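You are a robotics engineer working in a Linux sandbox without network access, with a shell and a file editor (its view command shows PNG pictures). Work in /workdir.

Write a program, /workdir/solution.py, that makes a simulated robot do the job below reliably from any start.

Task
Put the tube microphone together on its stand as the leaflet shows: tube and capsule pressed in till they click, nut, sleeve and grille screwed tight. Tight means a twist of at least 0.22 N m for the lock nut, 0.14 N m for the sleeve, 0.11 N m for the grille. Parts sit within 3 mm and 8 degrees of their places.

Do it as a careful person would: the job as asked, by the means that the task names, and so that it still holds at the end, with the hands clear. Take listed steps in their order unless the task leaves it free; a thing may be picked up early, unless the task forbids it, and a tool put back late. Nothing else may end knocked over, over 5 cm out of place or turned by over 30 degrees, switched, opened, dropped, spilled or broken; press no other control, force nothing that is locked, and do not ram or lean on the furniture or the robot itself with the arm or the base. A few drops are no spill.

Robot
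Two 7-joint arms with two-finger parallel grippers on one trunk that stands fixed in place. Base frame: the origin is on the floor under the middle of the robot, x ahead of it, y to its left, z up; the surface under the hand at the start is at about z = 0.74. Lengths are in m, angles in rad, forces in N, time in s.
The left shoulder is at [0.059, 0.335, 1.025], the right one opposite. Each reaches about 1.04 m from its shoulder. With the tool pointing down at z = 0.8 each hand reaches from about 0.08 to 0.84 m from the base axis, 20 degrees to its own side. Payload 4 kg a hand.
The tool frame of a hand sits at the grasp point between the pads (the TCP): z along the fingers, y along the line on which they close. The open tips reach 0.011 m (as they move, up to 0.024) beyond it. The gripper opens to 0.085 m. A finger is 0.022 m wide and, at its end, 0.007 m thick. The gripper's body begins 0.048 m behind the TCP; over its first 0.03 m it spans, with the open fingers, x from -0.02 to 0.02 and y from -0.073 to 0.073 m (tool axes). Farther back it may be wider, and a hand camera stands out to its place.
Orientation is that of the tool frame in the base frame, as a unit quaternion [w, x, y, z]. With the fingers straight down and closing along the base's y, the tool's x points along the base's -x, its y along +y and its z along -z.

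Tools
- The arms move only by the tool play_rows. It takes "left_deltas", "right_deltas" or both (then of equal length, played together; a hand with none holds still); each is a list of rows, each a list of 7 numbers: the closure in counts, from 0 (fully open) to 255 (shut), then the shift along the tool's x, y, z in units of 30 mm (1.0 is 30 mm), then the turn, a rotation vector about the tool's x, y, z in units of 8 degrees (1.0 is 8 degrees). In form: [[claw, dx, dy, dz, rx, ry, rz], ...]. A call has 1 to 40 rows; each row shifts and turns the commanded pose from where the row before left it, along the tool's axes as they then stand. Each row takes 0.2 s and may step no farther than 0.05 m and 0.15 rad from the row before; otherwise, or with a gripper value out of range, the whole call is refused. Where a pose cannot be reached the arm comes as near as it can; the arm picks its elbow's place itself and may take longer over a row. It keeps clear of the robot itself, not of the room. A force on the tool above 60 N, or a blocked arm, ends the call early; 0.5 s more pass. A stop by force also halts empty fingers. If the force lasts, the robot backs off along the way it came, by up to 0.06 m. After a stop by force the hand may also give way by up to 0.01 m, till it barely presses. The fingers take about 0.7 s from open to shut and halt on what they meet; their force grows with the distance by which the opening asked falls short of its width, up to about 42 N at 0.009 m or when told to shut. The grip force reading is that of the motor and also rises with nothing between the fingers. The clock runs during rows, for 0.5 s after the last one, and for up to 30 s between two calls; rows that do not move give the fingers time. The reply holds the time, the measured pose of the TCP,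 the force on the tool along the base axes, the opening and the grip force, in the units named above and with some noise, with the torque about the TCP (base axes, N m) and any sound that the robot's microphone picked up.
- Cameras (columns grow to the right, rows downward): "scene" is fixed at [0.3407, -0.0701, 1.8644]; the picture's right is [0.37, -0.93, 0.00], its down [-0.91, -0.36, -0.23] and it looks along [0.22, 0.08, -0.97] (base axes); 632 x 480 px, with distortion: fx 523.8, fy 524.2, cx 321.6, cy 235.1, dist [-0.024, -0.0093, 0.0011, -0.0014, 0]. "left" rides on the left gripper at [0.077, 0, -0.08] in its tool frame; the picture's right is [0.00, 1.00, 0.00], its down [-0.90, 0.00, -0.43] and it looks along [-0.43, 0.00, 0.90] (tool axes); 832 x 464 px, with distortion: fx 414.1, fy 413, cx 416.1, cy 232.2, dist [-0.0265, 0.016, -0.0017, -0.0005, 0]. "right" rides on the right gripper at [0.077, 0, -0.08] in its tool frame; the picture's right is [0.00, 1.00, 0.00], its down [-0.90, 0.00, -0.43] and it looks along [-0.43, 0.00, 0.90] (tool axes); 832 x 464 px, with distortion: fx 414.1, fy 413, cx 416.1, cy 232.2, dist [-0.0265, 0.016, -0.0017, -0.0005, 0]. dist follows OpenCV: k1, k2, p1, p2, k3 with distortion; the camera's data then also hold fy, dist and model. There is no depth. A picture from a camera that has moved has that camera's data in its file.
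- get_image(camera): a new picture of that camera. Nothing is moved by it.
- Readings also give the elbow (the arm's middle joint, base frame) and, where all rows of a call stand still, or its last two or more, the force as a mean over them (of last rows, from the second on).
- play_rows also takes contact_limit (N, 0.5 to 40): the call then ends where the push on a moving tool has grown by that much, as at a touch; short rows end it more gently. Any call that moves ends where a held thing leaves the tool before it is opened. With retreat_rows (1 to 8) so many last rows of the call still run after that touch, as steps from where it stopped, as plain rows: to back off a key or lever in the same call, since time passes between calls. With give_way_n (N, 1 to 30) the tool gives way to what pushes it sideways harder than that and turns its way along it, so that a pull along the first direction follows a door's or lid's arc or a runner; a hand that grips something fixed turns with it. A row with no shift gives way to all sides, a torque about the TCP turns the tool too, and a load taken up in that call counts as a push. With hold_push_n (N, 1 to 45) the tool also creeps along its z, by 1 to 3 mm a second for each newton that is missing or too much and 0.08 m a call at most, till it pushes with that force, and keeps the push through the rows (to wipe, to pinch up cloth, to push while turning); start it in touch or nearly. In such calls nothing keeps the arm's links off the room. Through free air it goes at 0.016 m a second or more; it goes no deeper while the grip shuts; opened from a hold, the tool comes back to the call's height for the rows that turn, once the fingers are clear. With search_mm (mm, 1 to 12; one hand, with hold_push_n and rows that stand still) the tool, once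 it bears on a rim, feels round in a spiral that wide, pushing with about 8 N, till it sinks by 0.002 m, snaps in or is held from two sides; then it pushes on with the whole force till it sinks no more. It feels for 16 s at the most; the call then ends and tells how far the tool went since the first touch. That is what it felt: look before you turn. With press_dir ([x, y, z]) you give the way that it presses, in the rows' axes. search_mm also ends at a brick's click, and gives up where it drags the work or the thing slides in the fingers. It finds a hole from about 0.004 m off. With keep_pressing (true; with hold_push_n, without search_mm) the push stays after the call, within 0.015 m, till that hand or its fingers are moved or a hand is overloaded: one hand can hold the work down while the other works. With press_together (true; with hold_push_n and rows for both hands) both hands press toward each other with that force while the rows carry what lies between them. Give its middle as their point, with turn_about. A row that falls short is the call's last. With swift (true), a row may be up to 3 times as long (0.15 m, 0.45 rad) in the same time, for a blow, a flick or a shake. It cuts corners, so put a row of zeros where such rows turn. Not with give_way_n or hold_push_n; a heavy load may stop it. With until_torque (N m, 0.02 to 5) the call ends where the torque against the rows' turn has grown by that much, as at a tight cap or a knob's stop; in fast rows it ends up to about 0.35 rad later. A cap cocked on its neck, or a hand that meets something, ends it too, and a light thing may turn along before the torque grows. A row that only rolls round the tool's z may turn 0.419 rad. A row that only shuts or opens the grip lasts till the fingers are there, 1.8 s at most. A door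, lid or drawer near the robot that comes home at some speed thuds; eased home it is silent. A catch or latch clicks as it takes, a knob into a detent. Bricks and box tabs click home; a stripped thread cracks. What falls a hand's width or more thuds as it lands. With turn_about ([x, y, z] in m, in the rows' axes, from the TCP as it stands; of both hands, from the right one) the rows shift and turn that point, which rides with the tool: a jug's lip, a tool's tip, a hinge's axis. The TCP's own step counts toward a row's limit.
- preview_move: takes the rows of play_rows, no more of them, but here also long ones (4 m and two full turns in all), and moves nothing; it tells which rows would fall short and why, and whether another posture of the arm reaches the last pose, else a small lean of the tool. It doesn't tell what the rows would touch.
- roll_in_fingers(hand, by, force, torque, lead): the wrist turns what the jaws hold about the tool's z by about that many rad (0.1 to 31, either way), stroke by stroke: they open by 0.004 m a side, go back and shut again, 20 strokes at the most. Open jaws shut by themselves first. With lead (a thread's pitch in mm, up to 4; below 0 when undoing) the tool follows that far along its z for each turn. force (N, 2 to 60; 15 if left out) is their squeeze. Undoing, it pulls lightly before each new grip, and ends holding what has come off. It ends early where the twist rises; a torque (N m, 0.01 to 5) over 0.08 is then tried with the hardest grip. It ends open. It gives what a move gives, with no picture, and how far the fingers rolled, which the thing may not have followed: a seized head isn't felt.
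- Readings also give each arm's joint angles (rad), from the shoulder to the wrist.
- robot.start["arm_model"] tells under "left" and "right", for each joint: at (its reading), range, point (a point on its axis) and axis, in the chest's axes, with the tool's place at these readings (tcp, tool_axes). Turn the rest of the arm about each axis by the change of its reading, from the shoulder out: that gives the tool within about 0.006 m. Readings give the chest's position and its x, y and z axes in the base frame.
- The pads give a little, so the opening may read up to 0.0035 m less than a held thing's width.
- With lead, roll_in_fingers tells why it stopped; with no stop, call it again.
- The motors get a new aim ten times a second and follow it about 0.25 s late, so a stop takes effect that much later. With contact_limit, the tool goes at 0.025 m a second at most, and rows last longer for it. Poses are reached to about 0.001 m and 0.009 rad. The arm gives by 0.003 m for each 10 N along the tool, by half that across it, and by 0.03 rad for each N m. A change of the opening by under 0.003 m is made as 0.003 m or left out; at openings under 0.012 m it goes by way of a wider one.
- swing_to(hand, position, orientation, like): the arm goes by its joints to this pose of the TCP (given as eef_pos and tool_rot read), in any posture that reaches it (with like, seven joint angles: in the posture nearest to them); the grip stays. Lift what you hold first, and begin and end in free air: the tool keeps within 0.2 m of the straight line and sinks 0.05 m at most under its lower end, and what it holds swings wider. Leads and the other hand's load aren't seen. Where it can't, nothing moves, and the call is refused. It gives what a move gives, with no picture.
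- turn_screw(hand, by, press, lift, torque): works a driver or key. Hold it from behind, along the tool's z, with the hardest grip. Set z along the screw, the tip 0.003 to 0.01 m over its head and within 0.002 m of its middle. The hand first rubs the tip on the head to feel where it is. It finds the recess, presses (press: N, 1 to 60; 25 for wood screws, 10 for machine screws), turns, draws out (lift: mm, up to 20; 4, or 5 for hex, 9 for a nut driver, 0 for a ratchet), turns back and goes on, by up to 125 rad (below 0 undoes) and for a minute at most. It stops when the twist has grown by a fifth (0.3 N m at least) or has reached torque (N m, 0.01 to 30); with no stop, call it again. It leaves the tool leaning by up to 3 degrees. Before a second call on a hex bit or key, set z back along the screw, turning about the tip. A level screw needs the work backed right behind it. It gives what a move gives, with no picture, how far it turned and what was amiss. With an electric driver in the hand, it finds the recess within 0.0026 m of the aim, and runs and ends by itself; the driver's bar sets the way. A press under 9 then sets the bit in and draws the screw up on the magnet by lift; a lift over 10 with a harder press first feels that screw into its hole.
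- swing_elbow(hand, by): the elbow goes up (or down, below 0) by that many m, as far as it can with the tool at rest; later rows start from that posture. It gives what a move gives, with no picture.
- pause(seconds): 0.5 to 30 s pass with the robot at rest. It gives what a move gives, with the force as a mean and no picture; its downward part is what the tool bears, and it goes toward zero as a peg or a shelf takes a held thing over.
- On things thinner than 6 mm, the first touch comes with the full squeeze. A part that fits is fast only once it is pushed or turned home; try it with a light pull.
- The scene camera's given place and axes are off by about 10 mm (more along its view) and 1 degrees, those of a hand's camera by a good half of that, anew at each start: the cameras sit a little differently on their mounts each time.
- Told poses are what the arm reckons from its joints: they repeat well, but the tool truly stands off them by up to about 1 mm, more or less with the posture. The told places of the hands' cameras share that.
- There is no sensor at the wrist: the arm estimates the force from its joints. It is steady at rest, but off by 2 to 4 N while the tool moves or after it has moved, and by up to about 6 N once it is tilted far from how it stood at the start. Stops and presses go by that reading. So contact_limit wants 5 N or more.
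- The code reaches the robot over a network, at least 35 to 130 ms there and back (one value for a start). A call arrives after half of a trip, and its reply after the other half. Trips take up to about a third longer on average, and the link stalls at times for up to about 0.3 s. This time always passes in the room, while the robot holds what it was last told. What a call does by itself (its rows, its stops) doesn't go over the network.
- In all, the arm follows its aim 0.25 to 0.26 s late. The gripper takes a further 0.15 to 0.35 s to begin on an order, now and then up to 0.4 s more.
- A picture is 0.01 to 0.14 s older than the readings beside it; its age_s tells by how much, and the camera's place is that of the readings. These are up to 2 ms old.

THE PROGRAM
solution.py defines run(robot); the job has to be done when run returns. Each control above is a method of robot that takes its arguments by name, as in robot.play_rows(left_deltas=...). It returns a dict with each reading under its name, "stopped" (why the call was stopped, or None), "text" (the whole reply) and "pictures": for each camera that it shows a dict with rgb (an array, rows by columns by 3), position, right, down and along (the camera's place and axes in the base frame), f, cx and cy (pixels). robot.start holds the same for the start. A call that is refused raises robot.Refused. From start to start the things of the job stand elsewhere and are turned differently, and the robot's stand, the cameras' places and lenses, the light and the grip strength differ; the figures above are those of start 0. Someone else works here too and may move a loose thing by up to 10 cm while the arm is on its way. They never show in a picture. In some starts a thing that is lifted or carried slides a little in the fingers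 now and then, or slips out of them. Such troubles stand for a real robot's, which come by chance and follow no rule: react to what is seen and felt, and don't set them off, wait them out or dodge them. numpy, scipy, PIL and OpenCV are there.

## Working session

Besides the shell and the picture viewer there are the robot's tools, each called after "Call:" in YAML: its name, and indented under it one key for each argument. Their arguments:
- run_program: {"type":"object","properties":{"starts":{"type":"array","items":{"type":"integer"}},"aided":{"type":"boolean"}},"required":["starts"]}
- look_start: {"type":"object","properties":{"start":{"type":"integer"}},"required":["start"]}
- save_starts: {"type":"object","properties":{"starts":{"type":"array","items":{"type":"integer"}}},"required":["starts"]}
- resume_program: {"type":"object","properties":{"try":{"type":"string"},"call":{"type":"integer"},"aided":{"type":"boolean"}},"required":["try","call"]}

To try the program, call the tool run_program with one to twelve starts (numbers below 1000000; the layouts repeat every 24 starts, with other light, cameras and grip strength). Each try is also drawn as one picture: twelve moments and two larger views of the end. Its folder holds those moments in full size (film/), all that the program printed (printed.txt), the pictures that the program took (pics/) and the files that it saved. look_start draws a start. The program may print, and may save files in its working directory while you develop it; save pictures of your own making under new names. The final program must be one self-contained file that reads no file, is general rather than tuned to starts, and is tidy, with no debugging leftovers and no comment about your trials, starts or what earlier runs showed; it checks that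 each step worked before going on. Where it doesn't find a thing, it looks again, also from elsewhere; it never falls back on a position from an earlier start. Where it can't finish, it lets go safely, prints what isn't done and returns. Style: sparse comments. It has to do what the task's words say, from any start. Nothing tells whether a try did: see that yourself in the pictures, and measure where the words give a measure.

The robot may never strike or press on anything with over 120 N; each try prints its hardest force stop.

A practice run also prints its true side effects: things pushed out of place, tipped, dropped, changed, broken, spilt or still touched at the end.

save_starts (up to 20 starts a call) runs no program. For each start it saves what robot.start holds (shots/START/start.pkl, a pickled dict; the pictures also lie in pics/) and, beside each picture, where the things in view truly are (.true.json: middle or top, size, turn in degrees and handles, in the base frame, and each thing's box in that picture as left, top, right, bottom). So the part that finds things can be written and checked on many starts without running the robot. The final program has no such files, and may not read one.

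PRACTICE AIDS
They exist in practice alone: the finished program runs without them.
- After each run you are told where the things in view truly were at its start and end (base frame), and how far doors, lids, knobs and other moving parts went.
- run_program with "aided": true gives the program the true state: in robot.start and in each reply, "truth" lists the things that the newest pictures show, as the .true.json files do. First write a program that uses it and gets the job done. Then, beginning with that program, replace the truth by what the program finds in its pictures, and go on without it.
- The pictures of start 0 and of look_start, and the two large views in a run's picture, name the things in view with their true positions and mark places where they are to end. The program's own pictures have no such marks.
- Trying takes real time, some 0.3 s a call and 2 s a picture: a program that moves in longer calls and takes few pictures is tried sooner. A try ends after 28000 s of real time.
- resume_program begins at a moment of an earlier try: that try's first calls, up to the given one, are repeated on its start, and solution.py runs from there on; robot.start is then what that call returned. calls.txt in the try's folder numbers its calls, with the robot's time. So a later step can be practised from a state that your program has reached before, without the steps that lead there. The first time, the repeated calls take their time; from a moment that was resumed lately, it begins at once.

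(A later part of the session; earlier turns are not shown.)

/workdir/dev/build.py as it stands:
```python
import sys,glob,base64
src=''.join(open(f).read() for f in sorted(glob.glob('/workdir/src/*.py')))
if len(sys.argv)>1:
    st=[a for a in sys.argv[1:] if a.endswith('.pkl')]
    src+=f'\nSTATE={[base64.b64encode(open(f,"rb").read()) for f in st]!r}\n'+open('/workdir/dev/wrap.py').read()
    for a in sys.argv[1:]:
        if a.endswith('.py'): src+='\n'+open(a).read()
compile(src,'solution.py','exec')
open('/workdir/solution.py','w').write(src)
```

```bash
cd /workdir; cat dev/sum.sh; dev/sum.sh 041 2>&1 | cut -c1-170 | head -120
```

```text
#!/bin/bash
for d in /workdir/runs/$1*; do echo "#### $d"; grep -E "^  (==|RECOVER|stroke|seated|lowered|plan|tube way|hunt base|ABORT|Trace)" $d/log.txt | python3 -c "
import sys,re
out=[];st=[]
for l in sys.stdin:
    l=l.strip()
    if l.startswith('stroke'):
        m=re.match(r'stroke (\S+) \[\s*(\S+)\s+(\S+)\s+(\S+)\s+(\S+)\s*\] -> (\S+) (\S+)',l)
        st.append((m[1],('f' if float(m[3])>0.1 else 's'+m[4].rstrip('.')+':')+m[6]+('!' if m[7] in('1','True') else '')));continue
    if st: print('   strokes lean',st[0][0],' '.join(s[1] for s in st)); st=[]
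    l=re.sub(r'z=\[[^]]*\] ','',l); l=re.sub(r' +',' ',l)
    print(('' if l.startswith('==') else '   ')+l[:170])
"; done
#### /workdir/runs/041_start423
== ring real 207s
   plan ring 1.0 left (10, 0) direct open 52 1s
   plan ring 0.2 left (10, 0) direct open 52 0s
   lowered ring 0.4
   seated ring [-0.2 -0.2 1.6] hx=0.0 sup 0.46 col 0.94 1 False
== mount real 234s
   plan mount 0.5 left (0, 0) direct open 77 0s
   plan mount -0.1 left (0, 0) direct open 77 0s
   lowered mount 0.7
   seated mount [-0.4 -0. 0.8] hx=0.2 sup 0.32 col 0.93 1 False
== nut real 274s
   plan nut 0.7 left (0, 0) direct open 52 0s
   plan nut 0.2 left (0, 0) direct open 52 0s
   lowered nut 9.9
   seated nut [0.3 0.2 8.7] hx=-0.0 sup 0.48 col 0.89 1 False
   strokes lean 0 f4.89 f4.89 f4.89 f4.89 f4.89 f4.89 f4.89 f2.89 s5:0.2! s5:0.5 s5:0.05! s5:0.08! s5:0.17!
   seated nut [0.2 0.1 1. ] hx=-0.0 sup 0.31 col 0.78 1 False
== body real 480s
   plan body 1.3 left (-20, 0) direct open 70 1s
   plan body 0.6 left (-20, 0) direct open 70 0s
   lowered body 0.5
   seated body [0.4 0.1 0.2] hx=-0.0 sup 0.47 col 0.97 1 False
== tube real 513s
   tube way kept [631.4 25.4 750.8] hx=-97.5
   plan tube 0.6 left (75, 0) direct open 45 0s
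   plan tube -0.1 left (75, 0) direct open 45 0s
   lowered tube 0.0
   seated tube [ 0.2 -0.2 -1.3] hx=-0.0 sup 0.75 col 0.91 1 False
== sleeve real 570s
   plan sleeve 0.6 left (75, 0) direct open 70 0s
   plan sleeve 0.1 left (75, 0) direct open 70 0s
   lowered sleeve 3.3
   seated sleeve [-0.5 0.4 3.2] hx=-0.1 sup 0.57 col 0.88 1 False
   strokes lean 0 f4.89 f4.89 f4.89 f3.59 s18:0.36! s18:0.02! s18:0.3
   seated sleeve [0.1 0.8 0. ] hx=-0.0 sup 0.46 col 0.91 1 False
== capsule real 732s
   plan capsule 1.2 right (75, 0) direct open 48 0s
   plan capsule 0.4 right (75, 0) direct open 48 0s
   lowered capsule -0.1
   seated capsule [0.2 0. 0.5] hx=0.0 sup 0.39 col 0.93 1 False
   lowered None -1.4
   seated capsule [ 0.1 -0.4 -0. ] hx=0.0 sup 0.54 col 0.96 1 False
== grille real 806s
   plan grille 0.7 left (75, 0) direct open 70 0s
   plan grille 0.0 left (75, 0) direct open 70 0s
   lowered grille 3.9
   seated grille [-0.5 -0.8 3.5] hx=-0.1 sup 0.52 col 0.89 1 False
   strokes lean 0 f4.89 f4.89 f4.89 f3.59 s17:0.39! s17:0.01! s17:0.3
   seated grille [0.5 0.2 0.7] hx=-0.0 sup 0.47 col 0.86 1 False
== filter real 969s
   plan filter 0.9 right (75, 0) direct open 36 1s
   plan filter 0.0 right (75, 0) direct open 36 1s
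   lowered filter 10.2
   seated filter [0.1 0.1 1.4] hx=0.9 sup 0.35 col 0.98 2 False
   seated filter [0.1 0.8 1.4] hx=0.8 sup 0.35 col 0.98 2 True
   RECOVER None
#### /workdir/runs/041_start428
== ring real 236s
   plan ring 0.9 left (10, 0) direct open 52 0s
   plan ring 0.2 left (10, 0) direct open 52 0s
   lowered ring -0.3
   seated ring [ 0.1 -0.4 1.2] hx=0.0 sup 0.56 col 0.94 1 False
== mount real 262s
   plan mount 0.5 left (10, 0) direct open 77 0s
   plan mount 0.0 left (10, 0) direct open 77 0s
   lowered mount 0.2
   seated mount [ 0.3 -0. 0.4] hx=0.1 sup 0.44 col 0.96 1 False
== nut real 304s
   plan nut 0.8 left (10, 0) direct open 52 0s
   plan nut 0.3 left (10, 0) direct open 52 0s
   lowered nut 8.2
   seated nut [-0.3 -0.3 9.9] hx=-0.0 sup 0.46 col 0.95 1 False
   strokes lean 0 f4.89 f4.89 f4.89 f4.89 f4.89 f4.89 f4.89 f2.89 s5:0.8! s5:0.09! s5:0.3
   seated nut [-0.1 0.4 2. ] hx=-0.0 sup 0.39 col 0.93 1 False
== body real 500s
   plan body 1.3 left (-10, 0) direct open 70 1s
   plan body 0.7 left (-10, 0) direct open 70 0s
   lowered body 0.5
   seated body [-0.5 0.2 0.6] hx=0.0 sup 0.52 col 0.95 1 False
== tube real 531s
   tube way kept [590.2 15.5 750.5] hx=65.2
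   plan tube 0.5 left (75, 0) direct open 45 0s
   plan tube 0.0 left (75, 0) direct open 45 0s
   lowered tube 0.8
   seated tube [-0.2 -0.1 -1. ] hx=0.0 sup 0.76 col 0.91 1 False
== sleeve real 592s
   plan sleeve 1.1 left (90, 0) direct open 70 0s
   plan sleeve 0.4 left (90, 0) direct open 70 0s
   lowered sleeve 3.2
   seated sleeve [ 0.6 -0.3 3.7] hx=-0.0 sup 0.61 col 0.88 1 False
   strokes lean 0 f4.89 f4.89 f4.89 f3.59 s18:0.07! s18:0.16! s18:0.3
   seated sleeve [0.7 0.3 0.6] hx=0.0 sup 0.61 col 0.84 1 False
== capsule real 745s
   plan capsule 3.1 right ('ends', 1) SHIFT open 53 3s
   plan capsule 2.1 right ('ends', 1) SHIFT open 53 2s
   lowered capsule -2.9
== capsule real 782s
   plan capsule 1.2 right (75, 0) direct open 48 0s
   plan capsule 0.7 right (75, 0) direct open 48 0s
   plan capsule 0.8 right (75, 0) direct open 48 0s
   plan capsule 0.5 right (75, 0) direct open 48 0s
   lowered capsule 0.6
   seated capsule [-0.2 0.3 1.7] hx=-0.0 sup 0.40 col 0.89 1 False
   lowered None -0.7
   seated capsule [ 0.3 -0. 0.6] hx=-0.0 sup 0.66 col 0.92 1 False
== grille real 862s
   plan grille 1.0 left (90, 0) direct open 70 0s
   plan grille 0.4 left (90, 0) direct open 70 0s
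   lowered grille 3.9
   seated grille [0.2 0.1 4. ] hx=-0.2 sup 0.60 col 0.88 1 False
   strokes lean 0 f4.89 f4.89 f4.89 f3.59 s17:0.14! s17:0.14! s17:0.3
   seated grille [ 0.7 -0.4 0.7] hx=-0.0 sup 0.57 col 0.86 1 False
== filter real 1021s
   plan filter 1.0 right (75, 0) direct open 36 2s
   plan filter 0.3 right (75, 0) direct open 36 1s
   lowered filter 15.6
   seated filter [-0.2 0. 1.1] hx=0.3 sup 0.36 col 0.92 2 False
   seated filter [-0.2 0.4 1.1] hx=0.3 sup 0.36 col 0.92 2 True
   RECOVER None
```

```bash
cd /workdir; for r in runs/041_*; do echo $r; grep -iE "heard|click|snap|crack|thud" $r/log.txt | cut -c1-150 | head -12; done
```

```text
runs/041_start423
#174 play_rows 18 rows claw 228 sum [-0.58 -0.    0.15  0.    0.    0.  ] contact_limit=31.0 t=530.4 pos=[0.6193, 0.2272, 0.8577] F=[-9.6, -1.4, 26.2]
#258 play_rows 11 rows claw 255 sum [-0.    0.    0.33  0.    0.    0.  ] contact_limit=20.0 t=763.5 pos=[0.6277, 0.2457, 0.9503] F=[-9.9, 2.0, 42.7] 
runs/041_start428
#169 play_rows 19 rows claw 228 sum [-0.6  -0.    0.16  0.    0.    0.  ] contact_limit=31.0 t=535.8 pos=[0.4988, 0.192, 0.8577] F=[0.0, -3.8, 3.0] T=
#274 play_rows 22 rows claw 255 sum [ 0.   -0.    0.71  0.    0.    0.  ] contact_limit=36.0 t=829.7 pos=[0.5089, 0.2081, 0.95] F=[1.6, -0.8, 2.0] T=[
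runs/041_start429
#183 play_rows 18 rows claw 228 sum [-0.58 -0.    0.15  0.    0.    0.  ] contact_limit=31.0 t=578.8 pos=[0.4841, 0.0936, 0.8579] F=[-2.7, -6.5, 26.7]
#249 play_rows 19 rows claw 219 sum [-0.6   0.    0.16  0.    0.    0.  ] contact_limit=31.0 t=787.2 pos=[0.484, 0.0958, 0.9227] F=[-1.6, -2.5, 20.6] 
runs/041_start430
#209 play_rows 20 rows claw 228 sum [-0.57  0.    0.33  0.    0.    0.  ] contact_limit=31.0 t=601.9 pos=[0.6849, 0.0874, 0.8637] F=[-9.4, 6.0, 27.8] 
#315 play_rows 19 rows claw 219 sum [0.61 0.   0.   0.   0.   0.  ] contact_limit=31.0 t=863.6 pos=[0.6828, 0.0547, 0.9179] F=[-3.2, -3.0, 23.6] T=[-0
runs/041_start431
#219 play_rows 19 rows claw 228 sum [-0.59 -0.    0.16  0.    0.    0.  ] contact_limit=31.0 t=690.4 pos=[0.6462, 0.0908, 0.8569] F=[-6.0, -2.1, 24.2]
#299 play_rows 20 rows claw 219 sum [-0.62 -0.    0.17  0.    0.    0.  ] contact_limit=31.0 t=920.7 pos=[0.6574, 0.122, 0.9239] F=[-1.3, 3.7, 26.7] T
runs/041_start446
#173 play_rows 18 rows claw 228 sum [-0.51 -0.    0.3   0.    0.    0.  ] contact_limit=31.0 t=545.4 pos=[0.5917, 0.0926, 0.8684] F=[-0.6, 2.2, 30.1] 
#271 play_rows 19 rows claw 219 sum [-0.59 -0.    0.16  0.    0.    0.  ] contact_limit=31.0 t=832.2 pos=[0.5915, 0.0584, 0.9234] F=[-0.8, -6.8, 22.8]
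```

```bash
cd /workdir; dev/sum.sh 041 2>&1 | cut -c1-170 | grep -E "####|strokes|RECOVER|SHIFT|lowered filter|seated filter"; python3 dev/build.py; wc solution.py; python3 -m pyflakes solution.py 2>&1 | head; awk 'length>130' solution.py | wc -l; sed -n 1,40p solution.py
```

```text
#### /workdir/runs/041_start423
   strokes lean 0 f4.89 f4.89 f4.89 f4.89 f4.89 f4.89 f4.89 f2.89 s5:0.2! s5:0.5 s5:0.05! s5:0.08! s5:0.17!
   strokes lean 0 f4.89 f4.89 f4.89 f3.59 s18:0.36! s18:0.02! s18:0.3
   strokes lean 0 f4.89 f4.89 f4.89 f3.59 s17:0.39! s17:0.01! s17:0.3
   lowered filter 10.2
   seated filter [0.1 0.1 1.4] hx=0.9 sup 0.35 col 0.98 2 False
   seated filter [0.1 0.8 1.4] hx=0.8 sup 0.35 col 0.98 2 True
   RECOVER None
#### /workdir/runs/041_start428
   strokes lean 0 f4.89 f4.89 f4.89 f4.89 f4.89 f4.89 f4.89 f2.89 s5:0.8! s5:0.09! s5:0.3
   strokes lean 0 f4.89 f4.89 f4.89 f3.59 s18:0.07! s18:0.16! s18:0.3
   plan capsule 3.1 right ('ends', 1) SHIFT open 53 3s
   plan capsule 2.1 right ('ends', 1) SHIFT open 53 2s
   strokes lean 0 f4.89 f4.89 f4.89 f3.59 s17:0.14! s17:0.14! s17:0.3
   lowered filter 15.6
   seated filter [-0.2 0. 1.1] hx=0.3 sup 0.36 col 0.92 2 False
   seated filter [-0.2 0.4 1.1] hx=0.3 sup 0.36 col 0.92 2 True
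   RECOVER None
#### /workdir/runs/041_start429
   RECOVER it is not where it was
   strokes lean 0 f4.89 f4.89 f4.89 f4.89 f4.89 f4.89 f4.89 f2.89 s5:0.65! s5:0.03! s5:0.3
   strokes lean 0 f4.89 f4.89 f4.89 f3.59 s18:1.35 s18:0.01! s18:0.03! s18:0.3
   strokes lean 0 f4.89 f4.89 f4.89 f3.59 s17:0.73! s17:0.01! s17:0.3
   lowered filter 15.2
   seated filter [0.1 0. 0.8] hx=-0.1 sup 0.34 col 0.94 2 False
   seated filter [0.2 0.6 0.7] hx=-0.1 sup 0.35 col 0.95 2 True
   RECOVER None
#### /workdir/runs/041_start430
   strokes lean 25 f1.92 f1.92 f1.92 f1.92 f1.92 f1.92 f1.92 f1.92 f1.92 f1.92 f1.92 f1.92 f1.92 f1.92 f1.92 f1.92 f1.92 f1.92 f1.92 f0.62 s5:0.81! s5:0.01! s5:0.3
   strokes lean 16 f2.09 f2.09 f2.09 f2.09 f2.09 f2.09 f2.09 f2.09 f1.49 s18:0.0! s18:0.5 s18:0.13! s18:-0.0! s18:0.3
   strokes lean 16 f2.09 f2.09 f2.09 f2.09 f2.09 f2.09 f2.09 f2.09 f1.49 s17:0.16! s17:0.1! s17:0.3
   lowered filter 13.0
   seated filter [ 0.2 -0.1 -0.3] hx=0.3 sup 0.40 col 0.98 2 False
   seated filter [ 0.2 -0.5 -0.3] hx=0.3 sup 0.41 col 0.98 2 True
   RECOVER None
#### /workdir/runs/041_start431
   RECOVER it is not where it was
   strokes lean 0 f4.89 f4.89 f4.89 f4.89 f4.89 f4.89 f4.89 f2.89 s5:0.67! s5:0.06! s5:0.3
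   plan tube 2.4 left (-105, 2) SHIFT open 35 3s
   plan tube 2.0 left (-105, 2) SHIFT open 29 2s
   strokes lean 0 f4.89 f4.89 f4.89 f3.59 s18:0.0! s18:0.5 s18:0.06! s18:0.03! s18:0.3
   strokes lean 0 f4.89 f4.89 f4.89 f3.59 s17:0.31! s17:0.1! s17:0.3
   lowered filter 14.2
   seated filter [ 0.4 0.2 -0.1] hx=0.4 sup 0.39 col 0.99 2 False
   seated filter [ 0.6 0.6 -0.2] hx=0.3 sup 0.39 col 0.99 2 True
   RECOVER None
#### /workdir/runs/041_start446
   strokes lean 0 f4.89 f4.89 f4.89 f4.89 f4.89 f4.89 f4.89 f2.89 s5:0.65! s5:0.14! s5:0.3
   strokes lean 0 f4.89 f4.89 f4.89 f3.59 s18:0.37! s18:0.05! s18:0.3
   plan capsule 5.5 right ('ends', -1) SHIFT open 37 1s
   plan capsule 4.7 right ('ends', -1) SHIFT open 37 1s
   strokes lean 0 f4.89 f4.89 f4.89 f3.59 s17:0.31! s17:0.08! s17:0.3
   lowered filter 13.8
   seated filter [ 0.4 0.1 -0.3] hx=-0.7 sup 0.36 col 0.99 2 False
   seated filter [ 0.9 1. -0.3] hx=-0.8 sup 0.41 col 0.99 2 True
   RECOVER None
  2373  15046 122693 solution.py
python3.13: No module named pyflakes
6
"""Puts the tube microphone together on its stand, in the order of the leaflet."""
import collections
import contextlib
import copy
import itertools

import cv2
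import numpy as np
from scipy.spatial.transform import Rotation

MM = 0.001
DEG = np.pi / 180
TABLE = 0.74
HANDS = ("left", "right")
X, Y, Z = np.eye(3)


class Trouble(Exception):
    """A step did not go as planned."""


class Unreachable(Trouble):
    """An arm has no way to a pose."""


# ---------------------------------------------------------------- geometry

def norm(v):
    return np.linalg.norm(v, axis=-1)


def unit(v):
    v = np.asarray(v, float)
    return v / np.maximum(norm(v)[..., None], 1e-12)


def turn(vector):
    return Rotation.from_rotvec(vector).as_matrix()
```

```bash
cd /workdir; cat src/30_vision.py src/35_find.py
```

```text
# ---------------------------------------------------------------- seeing

def lookup(image, uv):
    uv = np.asarray(uv, np.float32)
    flat = uv.reshape(-1, 2)
    padded = np.zeros(((len(flat) // 1000 + 1) * 1000, 2), np.float32)
    padded[:len(flat)] = flat
    values = cv2.remap(image, padded.reshape(-1, 1000, 2), None, cv2.INTER_LINEAR)
    return values.reshape(len(padded), -1)[:len(flat)].reshape(uv.shape[:-1] + image.shape[2:])


def blur(image, sigma):
    return cv2.GaussianBlur(image, (0, 0), sigma)


def gradients(image):
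    gx, gy = (cv2.Sobel(image, cv2.CV_32F, k, 1 - k, scale=1 / 8) for k in (1, 0))
    return (gx * gx).mean(2), (gy * gy).mean(2), (gx * gy).mean(2)


def doubled(normal):
    return np.c_[normal[:, 0] ** 2 - normal[:, 1] ** 2, 2 * normal[:, 0] * normal[:, 1]]


def ramp(value, low, high):
    return np.clip((value - low) / (high - low), 0, 1)


def paints(rgb, table):
    """How much each pixel looks like each of the colours, going by its ratio to the table's."""
    ratio = np.log((rgb + 4) / (table + 4))
    light, red, yellow = ratio.mean(2), ratio[..., 0] - ratio[..., 1], ratio[..., 1] - ratio[..., 2]
    plain = ramp(np.abs(red), 0.2, 0.12) * ramp(yellow, 0.3, 0.15)
    cool, glare = ramp(red + 2 * yellow, -0.06, -0.13), ramp(light, 0.3, 0.45)
    maps = {
        BLACK: plain * ramp(light, -0.45, -0.7),
        GREY: plain * np.maximum(ramp(light, -0.35, -0.6), cool) * ramp(light, -1.7, -1.3),
        BRASS: np.maximum(ramp(yellow, 0.25, 0.45) * ramp(red, 0.45, 0.3), glare * 0.7),
        TEAL: ramp(red, -0.15, -0.28),
        RED: ramp(red, 0.3, 0.45),
        WOOD: ramp(np.abs(red - 0.21), 0.12, 0.07) * ramp(np.abs(yellow - 0.22), 0.16, 0.1) * ramp(light, -1, -0.7),
        PALE: np.maximum(plain * cool * ramp(light, -0.9, -0.6), glare),
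    }
    maps[MIRROR], maps[BARE] = maps[PALE], 1 - maps[PALE]
    return [(255 * maps[colour]).astype(np.uint8) for colour in sorted(maps)]


class View:
    """A picture with its camera's pose and maps of its sharp edges and its colours."""

    def __init__(self, picture, mount=np.eye(4), blockers=Solids(), table=None):
        axes = np.array([picture["right"], picture["down"], picture["along"]]).T
        self.told = frame(picture["position"], turn(turn_of(axes)))
        self.tool, self.mount, self.blockers, self.table = self.told @ inv(CAMERA), mount, blockers, table
        self.focal = np.array([picture["f"], picture.get("fy", picture["f"])])
        self.centre = np.array([picture["cx"], picture["cy"]])
        self.lens = np.array(picture.get("dist", np.zeros(5)), float)
        self.rgb = blur(picture["rgb"].astype(np.float32), 0.7)
        self.size = np.array(self.rgb.shape[1::-1])
        xx, yy, xy = gradients(self.rgb)
        broad = gradients(blur(self.rgb, 2.5))
        self.noise = max(float(np.median(np.sqrt(xx + yy))), 0.3)
        sharp = np.maximum(np.sqrt(xx + yy) - np.sqrt(broad[0] + broad[1]), 0)
        self.edgy = sharp ** 2 / (sharp ** 2 + (2 * self.noise + 0.6) ** 2)
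        # Edge directions as doubled angles, so that light-dark and dark-light count alike.
        self.field = np.dstack([xx - yy, 2 * xy]) * (self.edgy / (xx + yy + 1e-6))[..., None]
        self.sigma, self.soft, self.paints = None, None, None

    @property
    def pose(self):
        return self.told @ self.mount

    def soft_field(self, sigma):
        if sigma != self.sigma:
            soft = blur(self.field, sigma) * np.hypot(1, sigma / 1.2).astype(np.float32)
            self.sigma, self.soft = sigma, soft / np.maximum(np.hypot(soft[..., :1], soft[..., 1:]), 1)
        return self.soft

    def table_colour(self):
        points = table_points(0.02, TABLE)
        return np.median(lookup(self.rgb, self.pixels(points[self.visible(points, Solids(), Solids())])), 0)

    def looks_like(self, colour, points):
        self.paints = self.paints or paints(self.rgb, self.table)
        return lookup(self.paints[colour], self.pixels(points)) / np.float32(255)

    def pixels(self, points):
        q = apply(inv(self.pose), points)
        a, b = (q[..., k] / np.maximum(q[..., 2], 1e-3) for k in (0, 1))
        k1, k2, p1, p2 = self.lens[:4]
        rr = np.minimum(a * a + b * b, 2)
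        gain = 1 + k1 * rr + k2 * rr * rr
        return np.stack([a * gain + 2 * p1 * a * b + p2 * (rr + 2 * a * a),
                         b * gain + p1 * (rr + 2 * b * b) + 2 * p2 * a * b], -1) * self.focal + self.centre

    def inside(self, uv, border=4):
        return ((uv > border) & (uv < self.size - border)).all(-1)

    def visible(self, points, own, others, margin=-0.2 * MM):
        eye = self.pose[:3, 3]
        keep = np.flatnonzero(self.inside(self.pixels(points)))
        for solids, grow in ((own, -0.4 * MM), (self.blockers, 1.0 * MM), (others, margin)):
            keep = keep[~solids.hide(points[keep], eye, grow)]
        return keep

    def outline(self, shape, pose, others=Solids()):
        """Visible edge points of a shape: place, pixel, normal in the picture and pixels moved per metre."""
        eye = apply(inv(pose), self.pose[:3, 3])
        sight = unit(shape.edges[:, :3] - eye)
        across = np.cross(shape.edges[:, 3:], sight)
        grazed = np.abs((unit(shape.skin[:, :3] - eye) * shape.skin[:, 3:]).sum(1)) < 0.055
        rows = np.vstack([np.c_[shape.edges[:, :3], unit(across)][norm(across) > 0.15], shape.skin[grazed]])
        points = apply(pose, rows[:, :3])
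        keep = self.visible(points, shape.solids.at(pose), others)
        keep = keep[np.argsort(keep * 0.618 % 1)]
        uv, cell = self.pixels(points[keep]), max(shape.step * MM * self.focal[0] / norm(eye), 1.5)
        once = np.unique(np.round(uv / cell) @ (1, 4096), return_index=True)[1]  # edges that coincide count once
        keep, uv = keep[once], uv[once]
        points, normal = points[keep], rows[keep, 3:] @ pose[:3, :3].T
        slope = np.stack([self.pixels(points + 1e-5 * axis) - uv for axis in (X, Y, Z)], 1) / 1e-5
        run = np.einsum("ni,nik->nk", np.cross(normal, points - self.pose[:3, 3]), slope)
        return points, uv, unit(run[:, ::-1] * [1, -1]), slope

    def nearest_edges(self, uv, normal, reach):
        """Signed distance in pixels to the likeliest edge along each normal, and how much it counts."""
        steps = np.arange(-np.ceil(reach * 2) - 3, np.ceil(reach * 2) + 4) / 2
        line = uv[:, None] + steps[:, None] * normal[:, None]
        side = normal[:, None, ::-1] * [1, -1]
        profile = sum(lookup(self.rgb, line + k * side) for k in (-1, 0, 1)) / 3
        rise = np.sqrt(((profile[:, 2:] - profile[:, :-2]) ** 2).mean(2))
        before, here, after = rise[:, :-2], rise[:, 1:-1], rise[:, 2:]
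        where = steps[2:-2] + 0.25 * (before - after) / np.minimum(before - 2 * here + after, -1e-6)
        agree = np.maximum((lookup(self.field, line[:, 2:-2]) * doubled(normal)[:, None]).sum(2), 0) ** 2
        agree *= (here >= before) & (here > after)
        best = (agree * np.sqrt(here) * np.exp(-(steps[2:-2] / reach) ** 2)).argmax(1)
        rows = np.arange(len(uv))
        return np.clip(where[rows, best], -reach - 1, reach + 1), agree[rows, best]


def edge_terms(view, shape, pose, others, reach):
    """Edge misfits of a shape in a view, their weights, the points, and how a point's shift changes its misfit."""
    points, uv, normal, slope = view.outline(shape, pose, others)
    misfit, weight = view.nearest_edges(uv, normal, reach)
    weight = weight / (1 + (misfit / (0.6 * reach)) ** 2) ** 2
    return misfit, weight, points, np.einsum("nik,nk->ni", slope, normal)


def levers(points, pull, about):
    """Change of each misfit for a shift along, and a turn about, the axes of a frame."""
    return np.c_[pull @ about[:3, :3], np.cross(points - about[:3, 3], pull) @ about[:3, :3]]


def refine(shape, pose, views, spread, about=None, others=Solids(), reaches=(3, 2, 2, 1.5, 1.5)):
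    """Fits a pose to the edges. spread tells how far it may be off along and about the axes of a frame."""
    about = frame(pose[:3, 3]) if about is None else about
    spread = np.asarray(spread, float)
    first, step, support = inv(about) @ pose, np.zeros(6), 0.0
    for reach in reaches:
        terms = [edge_terms(view, shape, pose, others, reach) for view in views]
        misfit, weight, points, pull = (np.concatenate(column) for column in zip(*terms))
        lever = levers(points, pull, about @ frame(step[:3] * spread[:3])) * spread
        step += np.linalg.solve((lever.T * weight) @ lever + np.eye(6), (lever.T * weight) @ misfit - step)
        pose = about @ nudge(step * spread) @ first
        support = weight.sum() / (len(weight) + 10) / shape.contrast
    return pose, support


def grid(reach, step, axes=(X, Y)):
    line = np.arange(-round(reach / step), round(reach / step) + 1) * step
    return np.array(list(itertools.product(line, repeat=len(axes)))) @ np.array(axes)


def sample(count, most):
    """At most so many evenly spread indices, and how many each stands for."""
    return np.linspace(0, count - 1, min(most, count)).astype(int), max(count / most, 1)


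def edge_scores(view, shape, pose, shifts, others, sigma, most=160):
    """For each shift of the pose, how well the picture's edges agree with the shape's, summed; and their count."""
    points, _, normal, _ = view.outline(shape, pose, others)
    pick, share = sample(len(points), most)
    found = lookup(view.soft_field(sigma), view.pixels(points[pick] + shifts[:, None]))
    return np.einsum("snk,nk->s", found, doubled(normal[pick])) * share, len(points)


def peaks(shape, poses, views, shifts, others=Solids(), sigma=1.5, most=160, count=3):
    """The best few of the poses with their shifts, each some way from the others, and their scores."""
    scores = []
    for pose in poses:
        sums, counts = zip(*(edge_scores(view, shape, pose, shifts, others, sigma, most) for view in views))
        scores.append(sum(sums) / (sum(counts) + 10))
    scores, found = np.array(scores), []
    marks = (shape.edges if len(shape.edges) else shape.skin)[:, :3]
    marks = marks[sample(len(marks), 8)[0]]
    marks = np.array([apply(pose, marks) for pose in poses])[:, None] + shifts[:, None]
    while len(found) < count and scores.max() > -1:
        k, j = np.unravel_index(scores.argmax(), scores.shape)
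        found.append((shifted(poses[k], shifts[j]), scores[k, j]))
        scores[norm(marks - marks[k, j]).max(-1) < 2.1 * MM] = -1
    return found


def seek(*arguments, **options):
    return peaks(*arguments, **options, count=1)[0]


def turned_about(pose, point, angles):
    return [frame(point) @ spin(Z, angle) @ frame(-point) @ pose for angle in angles]


def unblocked(view):
    view = copy.copy(view)
    view.blockers = Solids()
    return view


def find_fingers(views):
    """Roughly how a hand's camera sits, from where its views have the open fingers against the table."""
    fingers, shifts = pads(OPEN), grid(28 * MM, 2 * MM, (Z,))[:, None] + grid(16 * MM, MM)
    scores = np.zeros(shifts.shape[:2])
    for view, (k, layer) in itertools.product(map(unblocked, views), enumerate(shifts)):
        trial = view, fingers, view.tool, -layer @ view.pose[:3, :3].T, Solids()
        scores[k] += edge_scores(*trial, 3)[0] * colour_scores(*trial)[0]
    return views[0].mount @ frame(shifts.reshape(-1, 3)[scores.argmax()])


def calibrate(views, base, mount):
    """How a hand's camera truly sits, from its views of the open fingers and of the stand base.

    Each view may be a little off by itself, as the arm's told poses are.
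    Also gives the base's pose, and how well it fits in all the views and in the last.
    """
    shape, fingers, errors = SHAPES["base"], pads(OPEN), np.zeros((len(views), 6))
    views, bare = [copy.copy(view) for view in views], [unblocked(view) for view in views]
    for view in views:
        view.mount = mount
    base = seek(shape, [base], views, grid(0.036, 0.002), sigma=4)[0]
    turns = turned_about(base, apply(base, X * DISC * MM), np.arange(120) * 3 * DEG)
    base = seek(shape, turns, views, grid(0.002, 0.002), sigma=3, most=600)[0]
    spread = np.r_[0.02, 0.02, 0.001, 2e-4, 2e-4, 0.2, np.repeat([0.008, 0.012] + [4e-4, 6e-4] * len(views), 3)]
    for reach in (8, 8, 6, 4, 3, 2, 2, 1.5, 1.5, 1.5):
        level = np.r_[0, 0, TABLE - base[2, 3], np.cross(base[:3, 2], Z)[:2], 0]
        right = np.r_[level, -mount[:3, 3], -turn_of(mount[:3, :3]), -errors.ravel()] / spread
        normal, supports = np.eye(len(spread)), []
        for k, (view, open_view) in enumerate(zip(views, bare)):
            view.mount, open_view.mount = mount @ nudge(errors[k]), mount
            for seen, thing, pose in ((open_view, fingers, view.tool), (view, shape, base)):
                misfit, weight, points, pull = edge_terms(seen, thing, pose, Solids(), reach)
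                lever = np.zeros((len(misfit), 2 + len(views), 6))
                lever[:, 1] = -levers(points, pull, seen.pose)
                if thing is shape:
                    lever[:, 0], lever[:, 2 + k] = levers(points, pull, frame(base[:3, 3])), lever[:, 1]
                    supports.append((weight.sum(), len(weight) + 3))
                else:
                    weight = weight / len(views)
                lever = lever.reshape(-1, len(spread)) * spread
                normal, right = normal + (lever.T * weight) @ lever, right + (lever.T * weight) @ misfit
        step = (np.linalg.solve(normal, right) * spread).reshape(-1, 6)
        base = frame(base[:3, 3] + step[0, :3], turn(step[0, 3:]) @ base[:3, :3])
        mount, errors = mount @ nudge(step[1]), errors + step[2:]
    agreeing, count = np.transpose(supports)
    return mount, base, agreeing.sum() / count.sum(), agreeing[-1] / count[-1]


# ---------------------------------------------------------------- finding things on the table

TABLE_TOP = np.array([0.6, 0.1, TABLE]), 1.0  # a level top that things may lie on: its middle and its radius
PERCHED = 0.05, 2 * MM  # how far the tilt and the height of a thing that is not flat on the table may be off


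def table_points(step, height):
    x, y = np.meshgrid(np.arange(0.27, 1.0, step), np.arange(-0.47, 0.68, step), indexing="ij")
    return np.stack([x, y, np.full_like(x, height)], -1).reshape(-1, 3)


def blobs(colour, radius, height, views, screens, hulls=Solids(), top=TABLE_TOP, count=8):
    """The free places on a top where the views agree best on a patch of a colour."""
    step, (middle, reach) = float(np.clip(radius / 3, 0.004, 0.012)), top
    points = table_points(step, middle[2] + height)
    found = [view.looks_like(colour, points) for view in views]
    live = np.flatnonzero((np.max(found, 0) > 0.3) & (norm(points - middle) < reach))
    live = live[hulls.distance(points[live]) > 0]
    total, seen = np.zeros(len(points)), np.full(len(points), 0.3)
    for view, values in zip(views, found):
        eye = view.pose[:3, 3]
        behind = eye + (points[live] - eye) * (eye[2] - middle[2] - 4 * MM) / (eye[2] - middle[2] - height)
        keep = live[view.visible(behind, Solids(), screens, 5 * MM)]
        total[keep] += values[keep]
        seen[keep] += 1
    evidence = blur(((total / seen) ** 2).reshape(len(np.unique(points[:, 0])), -1), 0.6 * radius / step).ravel()
    places = []
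    while len(places) < count and evidence.max() > 0.02:
        places.append(points[evidence.argmax()])
        evidence[norm(points - places[-1]) < 1.5 * radius + 0.01] = 0
    return places


def colour_scores(view, shape, pose, shifts, others, most=120):
    """For each shift of the pose, how many of the shape's visible spots have their colour; and their count."""
    eye = apply(inv(pose), view.pose[:3, 3])
    sight, normal = unit(eye - shape.spots[:, :3]), shape.spots[:, 3:6]
    shows_ceiling = (2 * dot(sight, normal)[:, None] * normal - sight) @ pose[2, :3] > 0.5
    spots = shape.spots[(dot(sight, normal) > 0.25) & (shows_ceiling | (shape.spots[:, 6] != MIRROR))]
    pick, share = sample(len(spots), most)
    spots = spots[pick]
    points = apply(pose, spots[:, :3])
    keep = view.visible(points, shape.solids.at(pose), others)
    total = np.zeros(len(shifts))
    for colour in np.unique(spots[keep, 6]):
        found = view.looks_like(int(colour), points[keep][spots[keep, 6] == colour] + shifts[:, None])
        shows_hand = colour == MIRROR and norm(eye) < 0.215
        total += np.maximum(found, 0.8 * shows_hand).sum(1)
    return total * share, len(keep) * share


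def colour_match(shape, pose, views, others, shifts=np.zeros((1, 3))):
    sums, counts = zip(*(colour_scores(view, shape, pose, shifts, others) for view in views))
    return (sum(sums) + 1) / (sum(counts) + 4)


def absent(shape, pose, views, others):
    """Whether the views have a thing's place in plain sight, without its colours."""
    sums, counts = zip(*(colour_scores(view, shape, pose, np.zeros((1, 3)), others) for view in views))
    return sum(counts) > 20 and sum(sums)[0] < 0.3 * sum(counts)


def extent(shape):
    """The middle of a shape and how far it reaches from there."""
    middle = (shape.points.min(0) + shape.points.max(0)) / 2
    return middle, norm(shape.points - middle).max()


def yaws(pose, point, reach, step):
    return turned_about(pose, point, grid(reach, step, [[1.0]])[:, 0]) if reach else [pose]


class Sighting:
    """A pose of a thing, and how well the edges and the colours in the pictures agree with it."""

    def __init__(self, pose, support, colour):
        self.pose, self.support, self.colour, self.score = pose, support, colour, support * colour
        self.credible, self.sure = self.score > 0.07, self.score > 0.13

    def doubted(self, share):
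        return Sighting(self.pose, share * self.support, self.colour)


UNSEEN = Sighting(None, 0, 0)


def best_of(sightings):
    return max(sightings, key=lambda sighting: sighting.score)


def settle(shape, pose, views, others, swing, reach=5 * MM, tilt=1e-4, rise=2e-4, count=3):
    """Fits a thing that rests near a pose."""
    (middle, size), sightings = extent(shape), []
    spread = (0.004, 0.004, rise, tilt, tilt, 0.08 if swing else 1e-4)
    poses = yaws(pose, apply(pose, middle), swing, min(4 * MM / size, 7 * DEG))
    for pose, _ in peaks(shape, poses, views, grid(reach, max(reach / 8, MM)), others, max(reach / (4 * MM), 1.5), count=count):
        pose, support = refine(shape, pose, views, spread, frame(apply(pose, middle)), others, (4, 3, 2, 1.5, 1.5))
        sightings.append(Sighting(pose, support, colour_match(shape, pose, views, others)[0]))
    return best_of(sightings)


def slanted(name, place, views, others, propped):
    """Fits a part that rests at any slant about over a place, on the table or propped on something."""
    shape, (core, at, most, rest) = SHAPES[name], PIECES.get(name, (SHAPES[name], np.eye(4), 165, None))
    middle, poses, sightings = extent(core)[0], [], [UNSEEN]
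    place = np.r_[place[:2], TABLE]
    views = [view for view in views if view.inside(view.pixels(place), -40)] or views
    for tilt in np.arange(15, most + 1, 15) * DEG:
        tipped = spin(Y, tilt) @ frame(-middle)
        poses += turned_about(shifted(tipped, place - Z * apply(tipped, core.points)[:, 2].min()), place, ROUND)
    shifts = np.vstack([grid(0.024, 0.004) + Z * rise * MM for rise in ((0, 8, 16, 24) if propped else (0,))])
    spread = (3e-3, 3e-3, 3e-3, 0.1, 0.1, 0.1)
    for pose, _ in peaks(core, poses, views, shifts, others, 4, count=8):
        pose = refine(core, pose, views, spread, frame(apply(pose, middle)), others, (7, 5, 4, 3))[0]
        if rest:
            turns = pose @ spins(np.arange(120) * 3 * DEG) @ inv(at)
            pose = seek(rest, turns, views, np.zeros((1, 3)), others + core.solids.at(pose), 3, 400)[0]
            leans = [pose @ at @ frame(axes=turn(lean)) @ inv(at) for lean in grid(15 * DEG, 3 * DEG)]
            pose = seek(shape, leans, views, grid(4 * MM, 2 * MM, (X, Y, Z)), others, 2)[0]
        pose, support = refine(shape, pose, views, spread, frame(apply(pose @ at, middle)), others, (4, 3, 2, 1.5, 1.5))
        if -6 * MM < apply(pose, shape.points)[:, 2].min() - TABLE < (0.04 if propped else 6 * MM):
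            sightings.append(Sighting(pose, support, colour_match(shape, pose, views, others)[0]))
    return best_of(sightings).doubted(0.75)


def filter_guesses(pose, view, others, likely):
    """Poses of the held filter: its rim tells where the screen is, the stem's shoulder how it has swung about there."""
    rolled, guesses = pose @ spins(grid(7, 0.5, [[DEG]])[:, 0]) @ SCREEN, []
    for screen, _ in peaks(GAUZE, rolled, [view], grid(12 * MM, 0.6 * MM, view.tool[:3, [0, 2]].T), others, 3, 300, 6):
        about = frame(screen[:3, 3], view.tool[:3, :3])
        swung = [about @ spin(Y, angle) @ inv(about) @ screen @ inv(SCREEN) for angle in grid(12, 0.3, [[DEG]])]
        edges = np.array([edge_scores(view, SHOULDER, guess, np.zeros((1, 3)), others, 1.5)[0][0] for guess in swung])
        guesses.append(swung[((3 + np.maximum(edges, 0)) * [*map(likely, swung)]).argmax()])
    return guesses


def tube_profiles(pose, view, along):
    """Along a lying tube: how light and how streaky its core is, and what lines run beside and across the core."""
    axis, across = pose[:3, 2], np.arange(-12, 12.1, 0.5)
    side = unit(np.cross(axis, view.pose[:3, 3] - pose[:3, 3]))
    points = pose[:3, 3] + (along[:, None, None] * axis + across[:, None] * side) * MM
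    grey, core = np.log(lookup(view.rgb, view.pixels(points)) + 4).mean(2), abs(across) <= 5
    streaks = cv2.GaussianBlur(grey, (0, 0), sigmaX=0.5, sigmaY=3)
    streaks = abs(np.roll(streaks, 2, 1) + np.roll(streaks, -2, 1) - 2 * streaks)
    lines = sum(abs(np.gradient(np.gradient(grey, axis=k), axis=k)) for k in (0, 1))
    bars = abs(np.gradient(cv2.GaussianBlur(grey, (0, 0), sigmaX=2, sigmaY=0.5), axis=0))
    return (np.percentile(grey[:, core], 30, axis=1), np.log(np.median(streaks[:, core], 1) + 0.004),
            np.log(lines[:, abs(abs(across) - 8.8) < 1.8].mean(1) + 1e-4),
            np.log(np.median(bars[:, abs(across) <= 8], 1) + 0.004))


def tube_way_round(pose, views):
    """The lying tube's pose, shifted and turned end for end so that pins, plate and dome are where the views have them."""
    middle, along = apply(pose, Z * 26 * MM), np.arange(-24, 76.1, 0.5)
    views = [view for view in views if abs(dot(unit(view.pose[:3, 3] - middle), pose[:3, 2])) < 0.5]
    if not views:
        return pose
    light, pins, glass, bars = np.mean([tube_profiles(pose, view, along) for view in views], 0)
    # Each cue is greater over the first stretch of the tube than over the second (mm from the ends of the pins).
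    cues = ((light, (8, 13.5), (15.5, 21)), (light, (52.5, 56), (46, 51)), (0.5 * light, (1, 13), (46, 51)),
            (0.7 * pins, (1, 9), (-9, -2)), (0.7 * pins, (9, 13), (39.5, 43)),
            (0.8 * glass, (46, 52), (1, 7)), (0.7 * glass, (40, 52), (57, 64)),
            (0.4 * bars, (13.5, 15.5), (17, 24)), (0.3 * bars, (37.5, 39.5), (29, 36)))

    def likeness(guess):
        way, shift = guess
        at = along[::way] - shift
        return sum(cue[(at >= a) & (at <= b)].mean() - cue[(at >= c) & (at <= d)].mean() for cue, (a, b), (c, d) in cues)

    way, shift = max(itertools.product((1, -1), np.arange(-11, 11.1, 0.5)), key=likeness)
    return turned_about(pose, middle, [np.pi * (way < 0)])[0] @ frame(Z * shift * MM)


def nut_way_round(pose, views):
    """The nut's pose, turned end for end if the views show its hole at the other end."""
    def holed(end):
        facing = [view for view in views if dot(unit(end[:3, 3] - view.pose[:3, 3]), end[:3, 2]) > 0.35
                  and len(view.outline(NUT_HOLE, end)[0]) > 8]
        return max((refine(NUT_HOLE, end, [view], (6e-4, 6e-4, 6e-4, 0, 0, 0))[1] for view in facing), default=0.06)

    return max(pose, pose @ PARTS["nut"].flipped, key=holed)


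def hunt(shape, rest, turns, views, others, hulls, patch, top):
    """Looks all over a top for a thing in a rest pose, by the colour that it then shows from above."""
    (middle, size), play = extent(shape), () if top is TABLE_TOP else PERCHED
    upper = shape.spots[shape.spots[:, 3:6] @ rest[2, :3] > 0.3]
    colour = np.bincount(upper[:, 6].astype(int)).argmax()
    height = min(apply(rest, upper[upper[:, 6] == colour, :3])[:, 2].mean(), 0.03 if size > 0.1 else 0.1)
    found, core = [UNSEEN], (shape.spots[::5, :3] + middle) / 2
    for place in blobs(colour, patch, height, views, others, hulls, top):
        near = [view for view in views if view.inside(view.pixels(place), -40)] or views
        centred, tried = shifted(rest, np.r_[place[:2] - apply(rest, middle)[:2], top[0][2]]), []
        for pose in turned_about(centred, place, ROUND if turns else [0]):
            for reach in (0.6 * size, 0.15 * size):
                shifts = grid(reach, reach / 4)
                match = colour_match(shape, pose, near, others, shifts)
                pose = shifted(pose, shifts[(match - 0.2 * norm(shifts)).argmax()])
            tried.append((match.max(), pose))
        best = max(match for match, _ in tried)
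        if best < max(0.3, 0.7 * best_of(found).colour):
            continue
        step, scored = 0.02 * size + 0.5 * MM, []
        for match, pose in tried:
            if match > 0.8 * best:
                poses = yaws(pose, apply(pose, middle), 5 * DEG if turns and size > 0.05 else 0, 5 * DEG)
                pose, score = seek(shape, poses, near, grid((12 if size > 0.2 else 6) * step, step), others, 1.5 + 10 * size)
                scored.append((score * match, pose))
        scored.sort(key=lambda row: -row[0])
        sightings = [settle(shape, pose, near, others, 7 * DEG * turns, 5 * MM, *play, count=1) for _, pose in scored[:3]]
        found += [sighting for sighting in sightings if hulls.distance(apply(sighting.pose, core)).min() > -2 * MM]
    return best_of(found).doubted(0.6 if play else 1)
```

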